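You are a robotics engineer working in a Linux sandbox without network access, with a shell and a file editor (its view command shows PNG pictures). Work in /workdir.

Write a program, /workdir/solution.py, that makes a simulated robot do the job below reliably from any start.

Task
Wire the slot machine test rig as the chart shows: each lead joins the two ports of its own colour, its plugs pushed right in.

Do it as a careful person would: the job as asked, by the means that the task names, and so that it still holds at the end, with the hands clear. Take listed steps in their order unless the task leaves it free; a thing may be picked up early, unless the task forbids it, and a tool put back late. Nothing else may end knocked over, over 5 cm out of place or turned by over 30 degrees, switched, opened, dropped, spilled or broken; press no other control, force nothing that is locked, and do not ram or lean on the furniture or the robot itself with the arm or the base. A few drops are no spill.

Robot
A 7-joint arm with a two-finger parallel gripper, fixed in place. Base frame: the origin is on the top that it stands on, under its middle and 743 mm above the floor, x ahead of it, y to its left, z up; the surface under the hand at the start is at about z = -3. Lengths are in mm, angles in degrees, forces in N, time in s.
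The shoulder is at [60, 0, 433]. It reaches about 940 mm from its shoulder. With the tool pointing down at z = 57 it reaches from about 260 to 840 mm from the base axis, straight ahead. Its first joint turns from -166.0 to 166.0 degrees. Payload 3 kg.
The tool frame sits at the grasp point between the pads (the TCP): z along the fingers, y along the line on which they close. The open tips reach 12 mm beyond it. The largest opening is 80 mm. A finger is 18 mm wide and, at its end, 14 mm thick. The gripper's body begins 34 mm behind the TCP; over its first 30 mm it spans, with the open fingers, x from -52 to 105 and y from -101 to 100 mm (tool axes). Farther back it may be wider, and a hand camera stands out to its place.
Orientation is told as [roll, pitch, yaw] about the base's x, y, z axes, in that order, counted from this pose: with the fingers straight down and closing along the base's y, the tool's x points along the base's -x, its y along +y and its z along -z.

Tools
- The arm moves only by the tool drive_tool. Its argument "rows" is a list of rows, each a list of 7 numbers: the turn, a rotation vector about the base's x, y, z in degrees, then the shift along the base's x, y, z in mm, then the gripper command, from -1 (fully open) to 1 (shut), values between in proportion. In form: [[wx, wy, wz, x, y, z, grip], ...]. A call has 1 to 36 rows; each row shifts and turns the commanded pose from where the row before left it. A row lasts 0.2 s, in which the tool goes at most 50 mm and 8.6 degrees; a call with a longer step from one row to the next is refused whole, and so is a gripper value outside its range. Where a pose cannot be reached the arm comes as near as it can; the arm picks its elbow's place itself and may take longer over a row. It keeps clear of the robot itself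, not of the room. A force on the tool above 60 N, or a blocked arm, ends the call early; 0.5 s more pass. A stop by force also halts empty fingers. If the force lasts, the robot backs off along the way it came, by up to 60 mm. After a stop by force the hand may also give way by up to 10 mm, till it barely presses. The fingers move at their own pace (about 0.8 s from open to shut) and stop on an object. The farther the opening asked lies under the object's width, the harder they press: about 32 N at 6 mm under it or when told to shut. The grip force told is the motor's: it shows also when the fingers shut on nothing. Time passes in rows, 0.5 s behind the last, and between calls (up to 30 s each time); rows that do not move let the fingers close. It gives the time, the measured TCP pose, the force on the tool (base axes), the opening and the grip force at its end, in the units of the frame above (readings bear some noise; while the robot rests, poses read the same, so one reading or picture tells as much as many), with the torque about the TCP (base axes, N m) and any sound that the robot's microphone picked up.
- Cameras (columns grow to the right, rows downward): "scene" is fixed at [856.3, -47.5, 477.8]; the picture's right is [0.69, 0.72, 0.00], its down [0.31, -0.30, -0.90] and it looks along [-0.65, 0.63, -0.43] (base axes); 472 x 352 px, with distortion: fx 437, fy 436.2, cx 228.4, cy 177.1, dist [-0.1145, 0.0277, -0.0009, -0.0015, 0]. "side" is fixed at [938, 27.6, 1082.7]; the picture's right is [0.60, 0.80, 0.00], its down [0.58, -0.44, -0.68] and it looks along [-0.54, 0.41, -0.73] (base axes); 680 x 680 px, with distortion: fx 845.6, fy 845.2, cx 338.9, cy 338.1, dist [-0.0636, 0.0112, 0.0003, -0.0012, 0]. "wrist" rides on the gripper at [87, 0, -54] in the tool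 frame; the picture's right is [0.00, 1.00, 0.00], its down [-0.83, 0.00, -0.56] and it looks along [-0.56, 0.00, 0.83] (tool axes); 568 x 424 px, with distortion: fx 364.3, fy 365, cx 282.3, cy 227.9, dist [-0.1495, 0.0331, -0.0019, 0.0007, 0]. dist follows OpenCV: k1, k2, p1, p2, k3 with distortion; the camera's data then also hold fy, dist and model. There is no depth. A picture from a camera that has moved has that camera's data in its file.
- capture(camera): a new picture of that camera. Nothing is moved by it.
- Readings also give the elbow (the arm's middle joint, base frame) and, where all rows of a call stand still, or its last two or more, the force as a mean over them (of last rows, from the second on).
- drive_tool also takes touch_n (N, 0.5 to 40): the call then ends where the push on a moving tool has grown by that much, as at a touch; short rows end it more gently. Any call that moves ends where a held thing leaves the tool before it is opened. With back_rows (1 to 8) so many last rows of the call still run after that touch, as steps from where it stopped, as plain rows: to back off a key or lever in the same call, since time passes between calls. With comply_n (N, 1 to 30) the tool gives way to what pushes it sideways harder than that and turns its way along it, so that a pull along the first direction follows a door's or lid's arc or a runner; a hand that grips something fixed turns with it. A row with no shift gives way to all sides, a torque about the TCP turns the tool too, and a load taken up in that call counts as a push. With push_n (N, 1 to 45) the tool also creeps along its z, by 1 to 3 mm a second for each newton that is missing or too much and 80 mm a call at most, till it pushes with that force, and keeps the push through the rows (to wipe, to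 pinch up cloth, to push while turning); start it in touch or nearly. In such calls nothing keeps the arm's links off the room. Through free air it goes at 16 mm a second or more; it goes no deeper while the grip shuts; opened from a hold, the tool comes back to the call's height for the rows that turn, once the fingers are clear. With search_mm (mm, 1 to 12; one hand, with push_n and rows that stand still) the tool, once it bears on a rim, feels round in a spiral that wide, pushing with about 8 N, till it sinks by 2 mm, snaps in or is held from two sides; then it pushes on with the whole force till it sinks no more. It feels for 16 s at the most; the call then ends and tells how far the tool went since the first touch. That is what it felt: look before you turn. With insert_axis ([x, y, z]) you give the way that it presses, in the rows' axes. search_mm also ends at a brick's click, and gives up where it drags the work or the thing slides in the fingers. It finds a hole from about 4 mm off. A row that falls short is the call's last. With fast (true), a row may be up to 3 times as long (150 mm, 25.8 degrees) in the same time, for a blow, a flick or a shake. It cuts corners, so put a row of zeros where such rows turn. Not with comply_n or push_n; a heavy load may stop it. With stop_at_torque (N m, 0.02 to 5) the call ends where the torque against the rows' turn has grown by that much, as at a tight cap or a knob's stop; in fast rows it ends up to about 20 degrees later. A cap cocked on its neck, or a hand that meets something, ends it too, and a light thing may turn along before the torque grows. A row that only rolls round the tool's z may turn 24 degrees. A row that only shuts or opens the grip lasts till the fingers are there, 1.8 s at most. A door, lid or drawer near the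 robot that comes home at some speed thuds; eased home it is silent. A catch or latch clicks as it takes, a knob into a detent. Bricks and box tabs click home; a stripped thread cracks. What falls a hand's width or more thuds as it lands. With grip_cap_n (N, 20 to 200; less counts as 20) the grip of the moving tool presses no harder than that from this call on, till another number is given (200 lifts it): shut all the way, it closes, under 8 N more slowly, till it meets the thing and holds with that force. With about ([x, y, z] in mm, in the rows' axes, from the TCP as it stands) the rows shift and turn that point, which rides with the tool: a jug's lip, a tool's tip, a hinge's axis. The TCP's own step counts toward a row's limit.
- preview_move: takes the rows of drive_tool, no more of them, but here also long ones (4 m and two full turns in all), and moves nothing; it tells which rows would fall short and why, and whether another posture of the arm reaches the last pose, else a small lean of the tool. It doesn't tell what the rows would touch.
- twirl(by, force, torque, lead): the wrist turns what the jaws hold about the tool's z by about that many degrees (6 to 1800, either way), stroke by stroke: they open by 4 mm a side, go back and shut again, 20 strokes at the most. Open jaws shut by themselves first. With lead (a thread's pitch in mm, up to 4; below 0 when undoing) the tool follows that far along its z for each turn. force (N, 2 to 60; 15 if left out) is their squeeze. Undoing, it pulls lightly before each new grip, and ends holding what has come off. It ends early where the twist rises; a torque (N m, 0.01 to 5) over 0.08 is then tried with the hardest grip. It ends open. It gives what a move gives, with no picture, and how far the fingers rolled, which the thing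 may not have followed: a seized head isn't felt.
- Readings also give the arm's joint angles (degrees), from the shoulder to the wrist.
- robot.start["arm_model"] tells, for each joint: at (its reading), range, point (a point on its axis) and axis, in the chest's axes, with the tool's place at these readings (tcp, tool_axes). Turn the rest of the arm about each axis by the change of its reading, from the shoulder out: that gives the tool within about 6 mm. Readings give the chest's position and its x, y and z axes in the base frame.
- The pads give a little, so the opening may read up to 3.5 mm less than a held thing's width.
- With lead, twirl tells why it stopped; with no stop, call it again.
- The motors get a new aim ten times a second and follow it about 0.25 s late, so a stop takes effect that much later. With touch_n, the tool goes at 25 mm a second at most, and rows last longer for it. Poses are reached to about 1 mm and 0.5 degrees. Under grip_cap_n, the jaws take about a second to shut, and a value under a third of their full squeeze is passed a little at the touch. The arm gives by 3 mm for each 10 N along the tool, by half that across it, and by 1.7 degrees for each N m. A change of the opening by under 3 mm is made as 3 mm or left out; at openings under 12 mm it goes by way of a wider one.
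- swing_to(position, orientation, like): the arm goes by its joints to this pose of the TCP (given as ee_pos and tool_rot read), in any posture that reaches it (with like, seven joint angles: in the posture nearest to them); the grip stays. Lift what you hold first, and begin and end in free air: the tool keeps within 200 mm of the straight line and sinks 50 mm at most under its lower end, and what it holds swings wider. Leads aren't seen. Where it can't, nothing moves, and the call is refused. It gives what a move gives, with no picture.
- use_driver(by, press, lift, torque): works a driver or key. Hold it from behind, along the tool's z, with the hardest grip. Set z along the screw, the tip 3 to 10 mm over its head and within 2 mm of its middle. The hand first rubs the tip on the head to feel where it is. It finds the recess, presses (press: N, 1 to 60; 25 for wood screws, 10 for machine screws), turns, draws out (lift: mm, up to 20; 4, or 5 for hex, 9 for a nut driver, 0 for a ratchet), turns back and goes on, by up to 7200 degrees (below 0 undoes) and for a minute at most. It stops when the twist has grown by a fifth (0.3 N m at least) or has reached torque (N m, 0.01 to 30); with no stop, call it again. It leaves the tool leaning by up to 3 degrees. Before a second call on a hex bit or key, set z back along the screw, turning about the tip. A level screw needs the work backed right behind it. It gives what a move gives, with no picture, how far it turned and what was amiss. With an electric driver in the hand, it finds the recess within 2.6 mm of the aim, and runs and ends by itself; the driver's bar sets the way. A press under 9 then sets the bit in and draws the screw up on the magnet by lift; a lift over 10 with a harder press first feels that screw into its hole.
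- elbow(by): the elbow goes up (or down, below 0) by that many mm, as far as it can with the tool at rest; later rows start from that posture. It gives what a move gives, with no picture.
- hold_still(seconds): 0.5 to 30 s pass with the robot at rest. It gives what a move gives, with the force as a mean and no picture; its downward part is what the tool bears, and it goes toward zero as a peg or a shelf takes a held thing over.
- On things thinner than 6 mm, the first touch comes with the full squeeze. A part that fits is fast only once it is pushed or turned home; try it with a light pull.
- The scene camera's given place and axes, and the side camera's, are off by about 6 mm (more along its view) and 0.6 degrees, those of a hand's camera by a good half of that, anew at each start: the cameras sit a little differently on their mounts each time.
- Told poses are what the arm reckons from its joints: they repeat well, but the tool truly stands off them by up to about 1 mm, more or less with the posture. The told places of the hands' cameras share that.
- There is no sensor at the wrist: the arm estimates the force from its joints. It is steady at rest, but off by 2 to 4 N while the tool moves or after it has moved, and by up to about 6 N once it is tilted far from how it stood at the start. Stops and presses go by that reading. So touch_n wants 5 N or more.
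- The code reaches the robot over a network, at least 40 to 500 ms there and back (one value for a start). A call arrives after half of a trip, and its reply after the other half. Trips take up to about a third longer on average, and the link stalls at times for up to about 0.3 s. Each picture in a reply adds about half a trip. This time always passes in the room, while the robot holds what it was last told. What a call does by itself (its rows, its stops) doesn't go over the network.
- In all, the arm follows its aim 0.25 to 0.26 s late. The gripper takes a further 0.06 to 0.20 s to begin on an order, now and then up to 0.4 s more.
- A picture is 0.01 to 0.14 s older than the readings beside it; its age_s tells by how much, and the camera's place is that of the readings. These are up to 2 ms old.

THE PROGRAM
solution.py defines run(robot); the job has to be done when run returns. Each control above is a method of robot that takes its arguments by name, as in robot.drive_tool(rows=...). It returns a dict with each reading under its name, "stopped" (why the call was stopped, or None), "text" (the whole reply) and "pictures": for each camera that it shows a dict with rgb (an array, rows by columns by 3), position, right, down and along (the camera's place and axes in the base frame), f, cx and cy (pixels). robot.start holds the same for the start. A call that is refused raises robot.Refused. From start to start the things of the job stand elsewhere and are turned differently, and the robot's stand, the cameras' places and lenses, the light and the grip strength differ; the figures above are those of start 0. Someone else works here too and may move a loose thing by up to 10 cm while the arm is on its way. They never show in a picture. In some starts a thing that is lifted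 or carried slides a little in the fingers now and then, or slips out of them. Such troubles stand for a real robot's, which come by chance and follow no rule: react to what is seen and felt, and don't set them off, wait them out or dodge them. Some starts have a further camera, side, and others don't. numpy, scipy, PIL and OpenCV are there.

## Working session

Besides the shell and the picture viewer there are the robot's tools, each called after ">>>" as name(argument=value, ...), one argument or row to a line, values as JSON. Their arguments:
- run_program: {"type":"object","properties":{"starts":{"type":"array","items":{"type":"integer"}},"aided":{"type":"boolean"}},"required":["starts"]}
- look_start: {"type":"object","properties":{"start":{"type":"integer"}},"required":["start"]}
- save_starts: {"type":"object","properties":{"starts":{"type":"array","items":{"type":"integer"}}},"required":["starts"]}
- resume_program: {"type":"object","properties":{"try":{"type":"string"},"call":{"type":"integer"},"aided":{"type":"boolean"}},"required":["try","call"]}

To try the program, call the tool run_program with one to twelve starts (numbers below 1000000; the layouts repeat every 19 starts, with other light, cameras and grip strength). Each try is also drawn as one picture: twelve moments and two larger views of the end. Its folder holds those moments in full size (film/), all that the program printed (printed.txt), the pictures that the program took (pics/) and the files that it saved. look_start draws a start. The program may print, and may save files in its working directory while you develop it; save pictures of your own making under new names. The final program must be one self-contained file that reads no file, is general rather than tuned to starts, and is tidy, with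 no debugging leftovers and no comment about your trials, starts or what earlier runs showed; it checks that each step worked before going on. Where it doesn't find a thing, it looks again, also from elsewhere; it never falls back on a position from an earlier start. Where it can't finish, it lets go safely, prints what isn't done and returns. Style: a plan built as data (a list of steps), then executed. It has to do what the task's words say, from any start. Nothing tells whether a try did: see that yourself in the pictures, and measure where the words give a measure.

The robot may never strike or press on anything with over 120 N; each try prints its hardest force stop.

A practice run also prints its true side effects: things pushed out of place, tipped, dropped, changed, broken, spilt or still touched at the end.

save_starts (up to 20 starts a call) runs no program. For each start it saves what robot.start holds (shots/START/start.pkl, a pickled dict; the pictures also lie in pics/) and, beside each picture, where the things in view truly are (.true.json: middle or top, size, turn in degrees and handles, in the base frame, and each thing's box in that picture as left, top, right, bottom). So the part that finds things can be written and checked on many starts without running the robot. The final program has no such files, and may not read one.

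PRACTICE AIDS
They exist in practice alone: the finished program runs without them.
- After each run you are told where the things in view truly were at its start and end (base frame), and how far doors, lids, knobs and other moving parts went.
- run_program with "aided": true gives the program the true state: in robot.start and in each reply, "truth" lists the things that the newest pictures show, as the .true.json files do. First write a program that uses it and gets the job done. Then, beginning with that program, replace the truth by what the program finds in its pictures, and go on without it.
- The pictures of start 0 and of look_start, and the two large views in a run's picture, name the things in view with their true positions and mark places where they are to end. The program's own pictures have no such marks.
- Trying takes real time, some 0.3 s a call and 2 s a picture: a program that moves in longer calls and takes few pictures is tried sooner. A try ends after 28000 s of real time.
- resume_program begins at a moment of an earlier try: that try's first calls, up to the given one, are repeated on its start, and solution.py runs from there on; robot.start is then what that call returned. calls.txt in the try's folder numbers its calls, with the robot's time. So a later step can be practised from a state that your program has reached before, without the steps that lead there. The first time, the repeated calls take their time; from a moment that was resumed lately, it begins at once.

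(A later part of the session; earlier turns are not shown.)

```bash
cd /workdir && sed -n 860,1280p solution.py
```

```text
        for pose, reachable in zip(poses, self.arm.reachable(poses)):
            if reachable and clearance(pose, boxes) > 15 and self.arm.allows(pose):
                self.travel(pose)
                return self.arm.picture()
        raise Setback("there is no place to look from")

    # ---- the rig

    def find_rig(self):
        """Finds the hub roughly in the first pictures and goes to see it; failing that, looks where the cameras point.

        The hand goes round the base in a wide arc, so that the elbow does not swing back toward a wall.
        """
        arm, pictures = self.arm, self.robot.start["pictures"]
        base = arm.shoulder * [1, 1, 0]
        views = [View(pictures[name]) for name in ("scene", "side", "wrist") if name in pictures]
        aims = [(view.eye + view.axes[2] * (100 - view.eye[2]) / view.axes[2, 2]) * [1, 1, 0] for view in views]
        hits = sorted((find_hub(view, aim, 550) for view, aim in zip(views, aims)), key=lambda hit: -hit[0])
        for spot in [front for score, front, _ in hits if score > 0.55] + aims:
            first, last = bearing(arm.pose.pos - base), bearing(spot - base)
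            arc = np.linspace(first, last, int(abs(last - first) / 25) + 2)[:-1]
            radius = np.clip(np.linalg.norm(spot - base), 430, 560)
            way = [Pose(base + 470 * flat(angle) + 330 * UP, arm.pose.axes) for angle in arc]
            way.append(viewpoint(base + radius * flat(last), hand_axes(last + 180, 30), 430, 30))
            if not arm.allows(*way):
                continue
            self.travel(*way)
            score, front, heading = find_hub(View(arm.picture()), base + radius * flat(last), 400)
            if score > 0.4 and self.confirm_rig(front, heading):
                return
            self.rig = None
        raise Setback("the rig was not found")

    def confirm_rig(self, front, heading):
        self.rig = Rig(front, heading)
        above = self.rig.station
        if not self.arm.reachable([above])[0]:
            return False
        self.travel(above)
        picture = self.look([viewpoint(self.rig.point(0, 20, 50), hand_axes(heading, lean), 300, 25)
                             for lean in (40, 30, 20)])
        self.rig = Rig(*find_hub(View(picture), self.rig.point(0, 50, 0), 220, 2.0)[1:])
        if sum(self.rig.sight(picture, colour, "tab", (16, 12)) for colour in COLOURS) < 3:
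            self.travel(above)
            return False
        self.rig.solve()
        return True

    def measure_hub(self, swing, lean, distance, angle):
        """Sights the hub's marks from one more side, which also shows how the camera sits."""
        axes = [hand_axes(self.rig.heading + swing * share, lean) for share in (1, 0.6, 0.3, 0)]
        picture = self.look([viewpoint(self.rig.point(0, 0, 45), a, distance, angle) for a in axes])
        for colour in COLOURS:
            self.rig.sight(picture, colour, "tab", (12, 8))
            if lean > 30 and self.rig.sight(picture, colour, "hub", (12, 8)):
                self.measured.add((colour, "hub"))
        self.rig.solve()

    def measure_port(self, port):
        """Finds a port's field and hole, looking again from elsewhere if need be."""
        side = np.sign(PORTS[port])
        views = [viewpoint(self.rig.mark(*port), hand_axes(self.rig.heading - side * swing, lean), distance, 12)
                 for swing in (0, 20, 40, 60) for lean in (55, 45) for distance in (200, 250)]
        for skip, reach in ((0, (14, 10)), (3, (25, 14)), (6, (40, 14)), (9, (40, 14))):
            if self.rig.sight(self.look(views[skip:]), *port, reach):
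                self.rig.solve()
                self.measured.add(port)
                return
        raise Setback("the port was not found")

    # ---- the leads

    def look_down(self, spot, distance, slant=0.0, rolls=(0, 10, 20, 30, 40)):
        """A view of a spot from above; where that is out of reach, from farther back along the row."""
        rig = self.rig
        far = -np.sign((spot - self.arm.shoulder) @ rig.along)
        poses = [viewpoint(spot, hand_axes(rig.heading + swing, lean + slant, far * roll), distance, lean)
                 for swing in (0, 25 * far) for roll in rolls for lean in (30, 20, 40)]
        return View(self.look(poses), rig.mount)

    def survey(self, spot, distance, slant=0.0):
        return Overview(self.look_down(spot, distance, slant), self.rig, self.fixtures()[1:])

    def overlook(self, spot, distance, slant=0.0):
        """Looks at the table round a spot, and notes the plugs that lie there."""
        overview = self.survey(spot, distance, slant)
        for colour, fresh in overview.plugs.items():
            unseen = [plug for plug in self.loose[colour]
                      if not overview.lookup(overview.seen, plug.pose.apply(SIGNS * [35, 25, 0])).all()
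                      and all(np.linalg.norm(plug.pose.pos - other.pose.pos) > 25 for other in fresh)]
            self.loose[colour] = (fresh + unseen)[:self.free_ends(colour)]
        return overview

    def all_but(self, plug):
        return [other for plugs in self.loose.values() for other in plugs if other is not plug]

    def anchors(self, colour):
        """The places where a lead is plugged in."""
        return [self.rig.seat(port).pos for port in self.filled if port[0] == colour]

    def free_ends(self, colour):
        return 2 - len(self.anchors(colour))

    def scan(self, u):
        self.overlook(self.rig.point(u, -100, 0), 330)

    def choose_plug(self, port):
        """Of a lead's loose plugs, the one whose end of the cable lies toward a port."""
        colour, kind = port
        outward = np.sign(PORTS[colour, "unit"]) * (1 if kind == "unit" else -1)
        return max(self.loose[colour], key=lambda plug: outward * self.rig.local(plug.pose.apply([-60, 0, 0]))[0])

    def locate(self, port):
        """Gives the plug for a port as it lies now, with an overview of its surroundings."""
        colour = port[0]
        middle = (PORTS[colour, "hub"] + PORTS[colour, "unit"]) / 2
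        places = [(PORTS[port], -100, 330, 0), (middle, -110, 380, 0), (PORTS[colour, "hub"], -130, 300, 15),
                  (PORTS[colour, "unit"], -130, 300, 15), (middle, -170, 260, -10), (-middle, -110, 380, 0)]
        for u, n, distance, slant in places:
            if len(self.loose[colour]) < self.free_ends(colour):
                self.overlook(self.rig.point(u, n, 0), distance, slant)
            if len(self.loose[colour]) == self.free_ends(colour):
                break
        if not self.loose[colour]:
            self.uncover(port)
        for _ in range(3):
            if not self.loose[colour]:
                break
            spot = self.choose_plug(port).pose.pos
            overview = self.overlook(spot, 250)
            if self.loose[colour]:
                plug = self.choose_plug(port)
                if any(plug is fresh for fresh in overview.plugs[colour]) and np.linalg.norm(plug.pose.pos - spot) < 70:
                    return plug, overview
        raise Setback("the plug was not found")

    # ---- choosing a grasp

    def reaching(self, grasps, *poses):
        """The grasps with which the arm reaches a plug in all of these poses."""
        for pose in poses:
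            if grasps:
                grasps = list(itertools.compress(grasps, self.arm.reachable([pose @ grasp.hold for grasp in grasps])))
        return grasps

    def grasps_at(self, plug, overview, grasps=GRASPS):
        """The grasps that take a plug where it is, each with a mark for the cables in its way, the best first."""
        rig, fixtures = self.rig, self.fixtures()
        neighbours = [box for other in self.all_but(plug) for box in plug_boxes(other)]
        own = Box(plug.pose, (-50, -13, -50), (21, 13, 50)).distance(overview.level(plug.pose.pos[2] + 3)) < 0
        cables = {colour: mask & ~(own & (colour == plug.colour)) for colour, mask in overview.covered.items()}
        lying = np.any(list(cables.values()), 0)
        raised = np.zeros_like(lying)
        for port in self.filled:
            raised |= cables[port[0]] & (np.linalg.norm(overview.grid - rig.seat(port).pos, axis=-1) < 100)
        marks = {}
        for grasp in self.reaching(grasps, plug.pose, plug.pose + HOVER * UP):
            hand = plug.pose @ grasp.hold
            if (clearance(hand, fixtures, grasp.gape) < 3 or clearance(hand, neighbours, grasp.gape) < 1
                    or hand.apply(PALM)[:, 2].min() < rig.table + 8):
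                continue
            points = hand.apply(np.r_[PALM, fingers(grasp.gape)])
            tips = points[points[:, 2] < rig.table + 5]
            passing = points[points[:, 2] < rig.table + PORT_HEIGHT] * [1, 1, 0] + (rig.table + PORT_HEIGHT - 4) * UP
            across = plug.pose.apply(skin((grasp.along - 8, -6, 9), (grasp.along + 12, 6, 9), 2))
            marks[grasp] = (3 * overview.lookup(lying, tips).any() + 15 * overview.lookup(raised, passing).any()
                            + 8 * overview.lookup(overview.others(plug.colour), across).any()
                            + 4 * self.failed.count((plug.colour, grasp)))
        return dict(sorted(marks.items(), key=lambda item: item[0].cost + item[1]))

    def grasps_into(self, port):
        """The grasps that can push a plug into a port, the best first."""
        seat, fixtures = self.rig.seat(port), self.fixtures(port)
        grasps = self.reaching([grasp for grasp in GRASPS if grasp.firm], self.approach(port), seat, seat + 30 * UP)
        return [grasp for grasp in grasps if clearance(seat @ grasp.hold, fixtures) > 2]

    def rear_grasps(self, port):
        """The grasps by the strain relief. For a remote port, the fingers have to point away from the robot."""
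        side = self.remote(port) * self.outward(port) @ self.rig.along
        return [grasp for grasp in REAR_GRASPS if grasp.roll * side <= 0]

    def way(self, start, goal):
        """The poses through which a plug is carried, up to the one over its goal."""
        poses = [Pose([*pose.pos[:2], self.rig.table + CARRY], pose.axes) for pose in (start, goal)]
        nearness = self.rig.local(start.pos)[1] + 55
        if nearness > 0:
            poses.insert(1, poses[0] + -nearness * self.rig.inward)
        return poses

    def first_allowed(self, plug, grasps, goal, *onward):
        for grasp in grasps[:8]:
            poses = [plug.pose + HOVER * UP, plug.pose, *self.way(plug.pose, goal), goal, *onward]
            if self.arm.allows(*[pose @ grasp.hold for pose in poses]):
                return grasp
        return None

    def approach(self, port):
        """The pose of a plug whose nose stands just off a port."""
        return self.rig.seat(port) + -(NOSES[port[0]][0] + STANDOFF + self.slid()) * self.rig.inward

    def clear_spots(self, plug, port):
        """Poses, well off the table's edge, from which a plug is easy to take to its port, the best first."""
        rig = self.rig
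        start = rig.local(plug.pose.pos)[0]
        middle = start + np.clip(PORTS[port] - start, -150, 150)
        overview = self.survey(rig.point(middle, -100, 0), 330)
        taken = overview.others(plug.colour) | ~overview.seen
        others = [other.pose.pos for other in self.all_but(plug)]
        others += [self.perch(other) for other in self.cleared - self.filled if self.remote(other)]
        mates = [rig.local(other.pose.pos)[0] for other in self.loose[plug.colour] if other is not plug]
        anchors = self.anchors(plug.colour)
        leashes = [np.linalg.norm([plug.pose.pos, rig.seat(port).pos] - end, axis=1).max() + 10 for end in anchors]
        patch = plane(np.zeros(3), flat(0), flat(90), 36, 34, 3)
        rated = []
        for u, n in itertools.product(middle + np.arange(-180, 181, 15), range(-155, -60, 15)):
            pose = Pose(rig.point(u, n, BODY[2] / 2), turn(UP, rig.heading))
            if any(np.linalg.norm(pose.pos - anchor) > leash for anchor, leash in zip(anchors, leashes)):
                continue
            if all(np.linalg.norm(pose.pos - other) > 52 for other in others):
                cost = 1500 * overview.lookup(taken, pose.apply(patch)).mean()
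                cost += 120 * sum(rig.overhang(other, pose.pos) for other in self.cleared - {port})
                cost += sum(max(80 - (u - mate) * np.sign(start - mate), 0) for mate in mates)
                cost += abs(n + 85) / 2 + max(-115 - n, 0) * (1 if anchors else 4)
                rated.append((cost + np.linalg.norm(pose.pos - plug.pose.pos) / 3 + abs(u - PORTS[port]) / 4, pose))
        return [pose for _, pose in sorted(rated, key=lambda pair: pair[0])]

    def plan_shift(self, plug, port, grasps):
        """A grasp and a clear spot to lay a plug on, from where the best grasp can take it to its port."""
        fixtures, entering = self.fixtures(), self.grasps_into(port)
        spots = self.clear_spots(plug, port) if entering and grasps else []
        if not spots:
            return None, None
        outward = [spot + 28 * flat(bearing(spot.pos - self.arm.shoulder)) for spot in spots]
        handy = self.arm.reachable([spot @ entering[0].hold for spot in spots + outward]).reshape(2, -1).all(0)
        for spot in list(itertools.compress(spots, handy))[:12]:
            fitting = [grasp for grasp in self.reaching(list(grasps)[:150], spot)
                       if clearance(spot @ grasp.hold, fixtures) > 6]
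            grasp = self.first_allowed(plug, fitting, spot)
            if grasp:
                return grasp, spot
        return None, None

    # ---- handling a plug

    def take(self, pose, grasp):
        """Comes down on a plug from above and closes the fingers on it."""
        arm, hand, landing = self.arm, pose @ grasp.closing, pose @ grasp.landing
        self.checked.clear()
        arm.move(pose @ grasp.entry, landing, step=4, touch_n=8)
        if arm.pose.pos[2] > landing.pos[2] + 3:
            raise Setback("something is in the fingers' way")
        if not np.allclose(landing.pos, hand.pos):
            arm.move(landing, step=5, touch_n=10)
            arm.grip = 1 - (grasp.gape - 4) / 40
            arm.move(hand + 0.4 * (landing.pos - hand.pos) * UP)
        arm.grip, arm.squeeze = 1.0, grasp.squeeze
        arm.move(hand)
        arm.stay()
        self.grasp, self.width = grasp, arm.width
        if not 0.7 * grasp.span - 2.2 < arm.width < grasp.span + 5:
            raise Setback("the fingers did not close on the plug alone")

    def pick(self, plug, grasp):
        """Takes a loose plug, after a last look from close by. Gives the hand's pose in the plug's axes."""
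        arm, colour = self.arm, plug.colour
        arm.open(grasp.gape)
        self.travel(plug.pose @ grasp.hold + HOVER * UP)
        view = self.glance(colour)
        pose = fit_raised([plug.view, view], colour, plug.pose)
        if pose is None:
            score, pose = fit_lying(view, colour, [plug.pose])
            if score < 0.45 or np.linalg.norm(pose.pos - plug.pose.pos) > 7:
                self.failed.append((colour, grasp))
                raise Setback("the plug is not where it was seen")
        fitted = grasp._replace(lean=grasp.lean + round(pose.pitch))
        try:
            self.take(pose, fitted)
        except Setback:
            self.failed.append((colour, grasp))
            raise
        found = pose.inverse.apply(arm.pose.pos)
        hold = Pose([found[0], fitted.hold.pos[1], found[2]], fitted.hold.axes)
        score, pose = fit_plug([self.glance(colour)], colour, arm.pose @ hold.inverse, TAKEN)
        return Pose([pose.inverse.apply(arm.pose.pos)[0], *hold.pos[1:]], hold.axes) if score > 0.5 else hold

    def carry(self, hold, *poses):
        """Takes the held plug through poses, and stops where it catches or slips out."""
        if self.arm.move(*[pose @ hold for pose in poses], step=5, pace=4, touch_n=14) or self.arm.width < 3:
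            raise Setback("the plug caught on something or slipped out")
        if self.arm.off(poses[-1] @ hold) > 8:
            raise Setback("the plug did not get to where it was sent")

    def lay(self, hold, spot, past):
        """Lays the held plug down, going so far past the spot along the row first, which draws its cable along."""
        way = self.way(self.arm.pose @ hold.inverse, spot)
        beyond = way[-1] + past * self.rig.along
        self.carry(hold, *way, *([beyond, way[-1]] if self.arm.reachable([beyond @ hold])[0] else []))
        if self.arm.width < BODY[2] + 2:
            self.topple(hold, way[-1])
        else:
            self.carry(hold, spot + 20 * UP)
            self.arm.move(spot @ hold + UP, step=3, touch_n=7)
        self.let_go()

    def topple(self, hold, above):
        """Rolls a plug that is held on its side, so that it comes to lie flat: one way, or else next time the other."""
        self.topples += 1
        for roll in either_way(50 * (-1) ** self.topples):
            rolled = above.nudged(np.r_[0, 0, 2, roll, 0, 0])
            if clearance(rolled @ hold, self.fixtures(), 44) > 3 and self.arm.reachable([rolled @ hold])[0]:
                self.carry(hold, rolled)
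                self.arm.open(44)
                self.arm.move(above @ hold, touch_n=14)
                return
        raise Setback("there is no room to turn the plug over")

    def let_go(self):
        """Opens and lifts the hand. Its cable may wedge a plug between the fingers, so they open wider on the way."""
        arm = self.arm
        if arm.grip == 1:
            arm.squeeze = FIRM
            arm.open(max(GAPE, arm.width + 7))
            arm.move(arm.pose + 10 * UP, step=5, touch_n=20)
            arm.open(44)
        self.rise(HOVER)

    def shed(self, colour, hold, spot):
        """Sees whether a plug that was laid down clings to a finger. Tilting the hand on the table prises it off."""
        arm, low = self.arm, spot @ hold + 4 * UP
        tilts = [low.nudged(np.r_[0, 0, 0, 0, angle, 0]) for angle in either_way(50, 40, 30)]
        tilts = [tilt for tilt in tilts
                 if clearance(tilt, self.fixtures(), arm.width) > 3 and tilt.apply(PALM)[:, 2].min() > self.rig.table]
        for tilt in tilts + [None]:
            sides = [arm.pose + side * arm.pose.axes[:, 1] for side in either_way((arm.width - BODY[1]) / 2)]
            if best_fit([self.view()], colour, [side @ hold.inverse for side in sides], CLINGING)[0] < 0.6:
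                return
            if tilt and arm.allows(low, tilt):
                arm.move(low, tilt, step=5, pace=4, touch_n=14)
                self.rise(HOVER)
        raise Setback("the plug clings to a finger")

    def check_hold(self, port, hold, trust):
        """Sees over a port how the plug really sits in the fingers. Gives the hand's pose in the plug's axes."""
        arm, grasp, tip = self.arm, self.grasp, np.array([BODY[0] / 2 + NOSES[port[0]][0], 0, 0])
        above = self.approach(port) + (CARRY - PORT_HEIGHT) * UP
        for aside in (0, 45):
            self.carry(hold, above + -aside * self.outward(port))
            expected = self.held(hold)
            score, pose = fit_plug([self.view()], port[0], expected, grasp.freedom)
            if score > 0.5:
                change = expected.inverse @ pose
                _, y, z = change.apply(tip) if grasp.taper else change.pos
                if np.hypot(y, z) > (10 if grasp.taper else 3.5):
                    raise Setback("the plug has slid in the fingers")
                spin = rotation_between(np.eye(3), change.axes) * [0, 1, 1] * bool(grasp.taper)
                change = ORIGIN.nudged(np.r_[0, y, trust * z * (abs(z) > 1.3), spin], tip[0])
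                hold = change.inverse @ hold
                break
        if aside:
            self.carry(hold, above)
        return hold

    def slid(self):
        """How far the fingers have slid back along a strain relief, which tapers."""
        return self.grasp.taper * max(self.width - self.arm.width - 0.1, 0)

    def held(self, hold):
        """The pose of the held plug."""
        return self.arm.pose @ (hold + [-self.slid(), 0, 0]).inverse

    def lack(self, port, hold):
        """How far the held plug is from being right in."""
        return -self.rig.seat(port).inverse.apply(self.held(hold).pos)[0]

    def thrust(self):
        return -self.arm.force @ self.rig.inward

    def bear(self, port, hold, force, rock=(0, 0, 0)):
        """One step toward a force along a plug in its port. Gives why it was stopped, or None.

        The arm yields under a load, so the hand is kept straight by its readings and gives way sideways.
        A round strain relief leaves the plug's roll open, so the hand rolls to and fro when such a plug resists.
        """
        arm, inward, thrust = self.arm, self.rig.inward, self.thrust()
        straight = self.rig.seat(port).nudged(np.r_[0, 0, 0, rock]) @ hold
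        if self.grasp.taper and thrust > 14 and "snap" not in arm.sounds and self.lack(port, hold) > 2:
            rolled = self.rig.seat(port).nudged(np.r_[0, 0, 0, next(self.rolls), rock[1:]]) @ hold
            straight = rolled if arm.allows(rolled + -self.lack(port, hold) * inward) else straight
        spin = np.clip(0.8 * rotation_between(arm.pose.axes, straight.axes), -4.5, 4.5)
        shift = np.clip(0.35 * (force - thrust), -3, 4) * inward + 0.09 * (arm.force + thrust * inward)
        return arm.strain(spin, shift + np.cross(np.radians(spin), arm.pose.pos - self.rig.mark(*port)))

    def ease(self, port, hold, bite):
        """Eases a plug's nose so far into a port. Gives whether it went in or stood on the rim."""
        for _ in range(30):
            depth, thrust = NOSES[port[0]][0] - self.lack(port, hold), self.thrust()
            if depth > bite or thrust > (21 if depth < -0.5 else 38) or self.bear(port, hold, 1.15 * thrust + 3):
                break
        self.arm.relax()
        return depth > bite

    def enter(self, port, hold, bite=BITE):
        """Sets the held plug's nose into a port, feeling for the hole where it meets the rim. Gives the true hold."""
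        arm, inward, nose = self.arm, self.rig.inward, NOSES[port[0]][0]
        self.carry(hold, *self.way(arm.pose @ hold.inverse, self.approach(port))[:-1])
        for search, trust in ((0, 1), (3, 0), (5, 0.5)):
            seen = self.check_hold(port, hold, trust)
            self.carry(seen, self.approach(port))
            arm.move(self.approach(port) @ seen + 3 * inward)
            arm.sounds = ""
            if search:
                arm.stay(2, push_n=10, search_mm=search, insert_axis=inward.tolist())
            else:
                arm.move(self.approach(port) @ seen + (STANDOFF + 1) * inward, step=1.5, touch_n=8)
            if self.ease(port, seen, bite):
                self.entered.add(port)
                self.filled.add(port)
                return seen
            arm.move(arm.pose + -(nose + STANDOFF - self.lack(port, seen)) * inward, step=4)
        raise Setback("the plug did not go in")
```

```bash
cd /workdir && sed -n 1280,1660p solution.py
```

```text
    def push(self, port, hold):
        """Pushes ever harder till the plug snaps in, rocking it if it binds, and lets go."""
        arm = self.arm
        for force, rock in PUSHES:
            if self.bear(port, hold, force, rock):
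                break
            lack, snapped = self.lack(port, hold), "snap" in arm.sounds
            tip = self.held(hold).apply([BODY[0] / 2 + lack, 0, 0])
            astray = np.linalg.norm(tip - self.rig.mark(*port)) > 6
            pressed = self.thrust() > 21 if snapped else self.thrust() > 40 and lack < 1
            if astray or pressed or lack < (-3 if snapped or self.grasp.taper else -0.5):
                break
        arm.relax()
        self.let_go()

    def pull(self, port, hold):
        """Draws the held plug out of a port along its own length."""
        arm = self.arm
        out = NOSES[port[0]][0] + STANDOFF - self.lack(port, hold) + (5 if self.grasp.taper else 20)
        stuck = arm.move(arm.pose + -out * self.held(hold).axes[:, 0], step=5, touch_n=20 if self.grasp.taper else 40)
        if stuck or arm.width < 0.65 * self.grasp.span:
            self.bite = max(self.bite - 0.5, 0.7)
            raise Setback("the plug did not come out")
        self.carry(hold, self.approach(port))

    def take_at(self, port, pose, grasps, goal):
        """Takes the plug in a port so that it can be put into a goal. Gives the hand's pose in its axes."""
        fixtures = self.fixtures(port)
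        for margin, grasp in itertools.product((10, 6, 2), grasps):
            places = (pose + HOVER * UP, pose, self.approach(goal) + margin * self.outward(goal), self.rig.seat(goal))
            hands = [place @ grasp.hold for place in places]
            if min(clearance(hand, fixtures, grasp.gape) for hand in hands) > 2 and self.arm.allows(*hands):
                self.arm.open(grasp.gape)
                self.travel(hands[0])
                self.take(pose, grasp)
                self.arm.sounds = ""
                return grasp.hold
        raise Setback("the plug cannot be reached")

    def inspect(self, port):
        """Looks down along a port's face, and from aside at a plug that stands out. Gives its pose, or None."""
        if port not in self.entered:
            return None
        colour, seat, front = port[0], self.rig.seat(port), BODY[0] / 2
        mouth, spot = seat + front * self.rig.inward, seat.pos + 7 * self.rig.inward
        guesses = [seat] + [seat.nudged(np.r_[-6, 0, 0, 0, 0, yaw], front) for yaw in (0, 14, -14)]
        least = np.clip(self.home.pop(port, -0.5), -0.5, 0.3) - SLACK
        for distance, slant in ((200, 0), (240, 5), (280, 0)):
            views = [self.look_down(spot, distance, slant)]
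            score, pose = best_fit(views, colour, guesses, PLUGGED)
            x, y, _ = mouth.inverse.apply(pose.apply([front, 0, 0]))
            if score < 0.36 or abs(y) > 6 or not -4 < -x < NOSES[colour][0] + 3:
                continue
            self.skews[port] = abs(wrap(pose.heading - seat.heading))
            if x > -3 and self.skews[port] < 12:
                self.filled.add(port)
                if x > least:
                    self.home[port] = x
                return seat + min(x, 0) * self.rig.inward
            views.append(self.look_down(spot, distance, slant, (38, 45, 52)))
            drooping = [pose.nudged(np.r_[0, 0, 0, 0, droop, 0], front - x) for droop in (0, -12)]
            score, pose = best_fit(views, colour, drooping, HANGING)
            x, y, z = pose.inverse.apply(mouth.pos)
            if score > 0.42 and np.hypot(y, z) < 5:
                self.filled.add(port)
                _, pitch, yaw = rotation_between(np.eye(3), (mouth.inverse @ pose).axes)
                return mouth.nudged(np.r_[0, 0, 0, 0, pitch, yaw]) @ (ORIGIN + [-x, 0, 0])
        self.filled.discard(port)
        return None

    def recover(self):
        """Lays down whatever is held, off the faces and within easy reach, and takes the hand back over the hub."""
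        arm, rig = self.arm, self.rig
        if rig is None:
            return
        plugged = any(np.linalg.norm(rig.seat(port).apply([-12, 0, 5]) - arm.pose.pos) < 24 for port in self.filled)
        lowest = arm.pose.apply(fingers(arm.width))[:, 2].min() - rig.table
        if arm.grip == 1 and arm.width > 3 and lowest > 10 and not plugged:
            back = arm.pose + -max(rig.local(arm.pose.pos)[1] + 100, 0) * rig.inward + (2 - lowest) * UP
            far = np.sign((back.pos - arm.shoulder) @ rig.along) * rig.along
            spots = [back + -shift * far for shift in (0, -30, 30, -60, 60, 90, 120, 150, 180)]
            handy = arm.reachable([Pose(spot.pos + 25 * far, hand_axes(rig.heading)) for spot in spots])
            spot = spots[int((handy & arm.reachable(spots)).argmax())]
            way = [pose + (lowest - 2) * UP for pose in (back, spot)]
            arm.move(*way[not arm.reachable(way)[0]:], step=5, touch_n=20)
            arm.move(spot, step=4, touch_n=8)
        self.let_go()
        if arm.overturned or not arm.allows(rig.station):
            self.rise(200)
            arm.swing(rig.station)
        else:
            arm.move(rig.station)

    # ---- wiring

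    def plan_direct(self, plug, port, overview, grasps, choosy):
        """A grasp that takes a plug straight to its port. While choosy, only a good one, of a plug that lies free."""
        entering = self.grasps_into(port)
        usable = set(entering)
        if choosy:
            footprint = plug.pose.apply(skin((-29, -11, 0), (24, 11, 0), 2))
            if not entering or overview.lookup(overview.others(plug.colour), footprint).sum() > 4:
                return None
            best = entering[0]
            usable = {grasp for grasp in entering if grasp.cost < best.cost + 3.2
                      and grasp in grasps and grasps[grasp] < min(grasps.values()) + 5}
        fitting = [grasp for grasp in grasps if grasp in usable]
        return self.first_allowed(plug, fitting, self.approach(port), self.rig.seat(port))

    def shift(self, plug, port, grasps, via=None):
        """Lays a plug on a clear spot, by way of a given u or of one a little past it. Gives whether it could."""
        grasp, spot = self.plan_shift(plug, port, grasps)
        if grasp:
            start, goal = self.rig.local([plug.pose.pos, spot.pos])[:, 0]
            slack = 70 if self.free_ends(plug.colour) == 2 else 20
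            hold = self.pick(plug, grasp)
            self.note(plug, spot)
            self.lay(hold, spot, np.clip((goal - start) / 2, -slack, slack) if via is None else via - goal)
            self.shed(plug.colour, hold, spot)
        return bool(grasp)

    def haul(self, port):
        """Draws a port's plug nearer by the loose other end of its lead, if it lies far out."""
        hub, outward = (port[0], "hub"), self.outward(port)
        plug, _ = self.locate(port)
        if len(self.loose[port[0]]) == 2 and (plug.pose.pos - self.rig.frame.pos) @ outward > 240:
            mate, overview = self.locate(hub)
            self.shift(mate, hub, self.grasps_at(mate, overview), -190 * outward @ self.rig.along)

    def note(self, plug, *poses):
        """Notes where a plug will lie from now on, if anywhere."""
        rest = [other for other in self.loose[plug.colour] if other is not plug]
        self.loose[plug.colour] = rest + [Plug(plug.colour, pose) for pose in poses]

    def tug(self, port, course, overview):
        """Draws a port's loose plug into the open by its cable, whose course is given from that end on.

        The cable is lifted before it is let go, so that it falls clear and does not spring up round a finger.
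        """
        rig, arm, colour = self.rig, self.arm, port[0]
        start = rig.local(course[0])[0]
        u = np.clip(start + np.clip(PORTS[port] - start, -60, 60), -230, 230)
        options = []
        for k in range(3, min(len(course) - 3, 50)):
            place = [*course[k - 1:k + 2, :2].mean(0), rig.table + BODY[2] / 2]
            piece = Plug(colour, Pose(place, turn(UP, bearing(course[k - 2] - course[k + 2]))))
            bend = abs(wrap(bearing(course[k + 3] - course[k]) - bearing(course[k] - course[k - 3])))
            untried = all(np.linalg.norm(piece.pose.pos - other) > 25 for other in self.missed)
            if untried and overview.lookup(overview.covered[colour], course[k - 1:k + 2]).sum() > 1:
                marks = self.grasps_at(piece, overview, CABLE_GRASPS)
                options += [(k / 3 + bend / 4 + 2 * marks[grasp] + grasp.cost, k, piece, grasp) for grasp in marks]
        for _, k, piece, grasp in sorted(options, key=lambda option: option[0])[:20]:
            heading = piece.pose.heading + np.clip(wrap(rig.heading - piece.pose.heading), -45, 45)
            place = rig.point(u, max(-110 - 7 * k, -200), BODY[2] / 2)
            for anchor in self.anchors(colour):
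                leash = (np.linalg.norm(piece.pose.pos - anchor) + 15) / np.linalg.norm(place - anchor)
                place[:2] = (anchor + min(leash, 1) * (place - anchor))[:2]
            spot = Pose(place, turn(UP, heading))
            if self.first_allowed(piece, [grasp], spot):
                arm.open(grasp.gape)
                self.travel(piece.pose @ grasp.hold + HOVER * UP)
                self.loose[colour] = []
                self.missed.append(piece.pose.pos)
                self.take(piece.pose, grasp)
                self.missed.clear()
                arm.move(*[pose @ grasp.hold + 12 * UP for pose in (piece.pose, spot)], step=5, pace=4, touch_n=10)
                arm.move(arm.pose + 30 * UP, step=5, touch_n=10)
                arm.open(grasp.gape)
                return self.rise(HOVER)
        raise Setback("the cable cannot be taken")

    def uncover(self, port):
        """Follows a lead from its other end, and draws out a port's hidden plug."""
        colour = port[0]
        overview = self.survey(self.rig.point((PORTS[colour, "hub"] + PORTS[colour, "unit"]) / 2, -110, 0), 380)
        for other in self.filled:
            course = overview.trace(Plug(colour, self.rig.seat(other)))[-5:15:-1] if other[0] == colour else []
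            if len(course):
                self.tug(port, course, overview)

    def make_room(self, port):
        """Moves aside the loose plugs that would be hard to get at once a port has its plug.

        The lead of a remote port will have both ends at the hub for a while; it is drawn off the table's edge for that.
        """
        def in_the_way(plug):
            place = plug.pose.pos
            at_edge = plug.colour == port[0] and self.rig.local(place)[1] < -110
            underneath = np.linalg.norm(place - self.perch(port)) < 28
            return self.rig.overhang(port, place) > 0.6 or ((at_edge or underneath) and self.remote(port))

        self.cleared.add(port)
        for other in PORTS:
            waiting = other != port and other not in self.filled and self.loose[other[0]]
            if waiting and in_the_way(self.choose_plug(other)):
                plug, overview = self.locate(other)
                if in_the_way(plug):
                    self.shift(plug, other, self.grasps_at(plug, overview))

    def fetch(self, owner, port):
        """Takes up one port's loose plug so that it can go into a port, by way of a clear spot where it lies badly.

        Later attempts first move the plug by its lead, so that they do not fail in the same way.
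        """
        self.attempts[owner] += 1
        if self.attempts[owner] % 2 == 0:
            self.haul(owner)
        stubborn, tipped = self.attempts[owner] % 3 == 0, False
        for moves in range(5):
            plug, overview = self.locate(owner)
            grasps = {} if stubborn else self.grasps_at(plug, overview)
            grasp = None if tipped else self.plan_direct(plug, port, overview, grasps, moves < 2)
            stubborn = tipped = False
            if grasp is None and self.shift(plug, port, grasps):
                continue
            grasp = grasp or self.plan_direct(plug, port, overview, grasps, False)
            if grasp is None:
                self.tug(owner, overview.trace(plug), overview)
                continue
            hold = self.pick(plug, grasp)
            tipped = not BODY[1] - 2.5 < self.arm.width < BODY[1] + 1.5
            if not tipped:
                self.note(plug)
                return hold
            self.failed.append((plug.colour, grasp))
            self.let_go()
        raise Setback("the plug cannot be taken where it lies")

    def remote(self, port):
        """Whether only a rolled hand reaches a port. Its plug is then given that hold in the hub's port."""
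        firm = [grasp for grasp in GRASPS if grasp.firm]
        return port[1] == "unit" and not self.reaching(firm, self.approach(port) + 8 * self.outward(port))

    def perch(self, port):
        """The spot on the table over which a remote port's plug hangs in the hub."""
        return self.rig.point(PORTS[port[0], "hub"], -32, BODY[2] / 2)

    def regrip(self, port):
        """Hangs a remote port's plug loosely into the hub and takes it from there with a rolled hand. Gives that hold.

        The plug is first carried past the hub's port, so that its cable comes to trail straight behind it.
        The hand starts from the opposite roll with the elbow up, so that the wrist bends back and does not turn over.
        """
        hub = (port[0], "hub")
        pose = self.inspect(hub)
        if pose is None:
            hold = self.fetch(port, hub)
            beyond = self.approach(hub) + -90 * self.outward(port) + -30 * self.rig.inward
            self.carry(hold, *self.way(self.arm.pose @ hold.inverse, beyond))
        else:
            hold = self.take_at(hub, pose, self.grasps_into(hub)[:12], hub)
            self.pull(hub, hold)
        for _ in range(3):
            seen = self.enter(hub, hold, self.bite)
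            if "snap" not in self.arm.sounds:
                break
            self.pull(hub, seen)
            self.bite = max(self.bite - 0.5, 0.3)
        else:
            raise Setback("the plug would not hang loosely")
        self.let_go()
        pose = self.inspect(hub)
        if pose is None:
            self.bite += 0.7
            raise Setback("the plug fell out")
        self.travel(self.rig.seat(hub) @ RearGrasp(14 * self.outward(port) @ self.rig.along, 0).hold + HOVER * UP)
        self.arm.raise_elbow()
        hold = self.take_at(hub, pose, self.rear_grasps(port), port)
        self.pull(hub, hold)
        self.entered.discard(hub)
        self.filled.discard(hub)
        return hold

    def connect(self, port):
        """Sees to it that a port has its plug, right in."""
        if port in self.checked:
            return
        for unmeasured in {port, (port[0], "hub")} - self.measured:
            self.measure_port(unmeasured)
        pose = self.inspect(port)
        if pose is None:
            hold = self.regrip(port) if self.remote(port) else self.fetch(port, port)
            self.push(port, self.enter(port, hold))
            pose = self.inspect(port)
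        if pose is not None and port not in self.home:
            self.push(port, self.take_at(port, pose, self.rear_grasps(port), port))
            self.inspect(port)
        if port not in self.home:
            raise Setback("the plug is not right in")
        self.checked.add(port)

    def straighten(self, port):
        """Pushes a plug once more if its cable has drawn it askew in its port."""
        if port in self.home and self.skews[port] > SKEW:
            self.push(port, self.take_at(port, self.rig.seat(port), self.rear_grasps(port), port))

    def withdraw(self):
        self.let_go()
        self.rise(150)

    def port_order(self):
        """The empty ports in an order that keeps the wired leads out of the way of the plugs that are still loose."""
        ports = [port for port in PORTS if port not in self.filled]
        places = {port: self.choose_plug(port).pose.pos for port in ports if self.loose[port[0]]}
        remote = list(filter(self.remote, ports))

        @functools.cache
        def trouble(first, later):
            if later in remote or later not in places:
                return 100.0 * (later in remote)
            u, n, _ = self.rig.local(places[later])
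            left, right = sorted((PORTS[first[0], "hub"], PORTS[first[0], "unit"]))
            fenced = first[0] != later[0] and left - 25 < u < right + 25 and n > -160
            return 10 * self.rig.overhang(first, places[later]) + fenced * 200 / (right - left) + (right - left) / 1000

        def troubles(order):
            return sum(itertools.starmap(trouble, itertools.combinations(order, 2)))

        return min(itertools.permutations(ports), key=troubles)

    def outward(self, port):
        """The way along the row that leads away from the robot at a port."""
        return np.sign((self.rig.seat(port).pos - self.arm.shoulder) @ self.rig.along) * self.rig.along


# ---------------------------------------------------------------- the plan

# A step names a method of the job, its arguments, and how often it is tried.
Step = namedtuple("Step", "action args tries")

MEASURING = [
    Step("find_rig", (), 2),
    Step("measure_hub", (0, 55, 220, 25), 1),
    Step("measure_hub", (-35, 45, 220, 22), 1),
    Step("measure_hub", (0, 5, 200, 20), 1),
    Step("measure_hub", (50, 45, 220, 22), 1),
    *[Step("measure_port", ((colour, "unit"),), 1) for colour in ("yellow", "red", "green", "blue")],
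]
SCANNING = [Step("scan", (u,), 1) for u in (250, 0, -250)]
CHECKING = [Step("connect", (port,), 3) for port in reversed(PORTS)]
FINISHING = CHECKING + [Step("straighten", (port,), 1) for port in PORTS] + 2 * CHECKING + [Step("withdraw", (), 2)]


def wiring(ports):
    return [step for port in ports for step in (Step("make_room", (port,), 2), Step("connect", (port,), 8))]


def execute(job, plan):
    """Runs steps; after a setback the hand is freed and the step tried again. Gives why steps were given up."""
    setbacks, reasons = (Setback, job.robot.Refused, np.linalg.LinAlgError, cv2.error), {}
    for step in plan:
        for _ in range(step.tries):
            try:
                getattr(job, step.action)(*step.args)
                reasons.pop(step.args, None)
                break
            except setbacks as setback:
                reasons[step.args] = str(setback)
            with contextlib.suppress(*setbacks):
                job.recover()
        if job.rig is None:
            break
    return reasons


def run(robot):
    """Ports at the end of the arm's reach come first, while the hub is empty. The last stage mends what is amiss."""
    job = Job(robot)
    execute(job, MEASURING)
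    if job.rig is None:
        print("Not done: no lead is wired, since the rig was not found.")
        return
    remote = list(filter(job.remote, PORTS))
    execute(job, SCANNING + (wiring(remote) + SCANNING if remote else []))
    reasons = execute(job, wiring(job.port_order()) + FINISHING)
    for colour, kind in PORTS:
        if (colour, kind) not in job.home:
            print(f"Not done: the {colour} plug at the {kind};", reasons.get(((colour, kind),), "it came out again"))
    if len(job.home) == len(PORTS):
        print("All eight plugs are in.")
```

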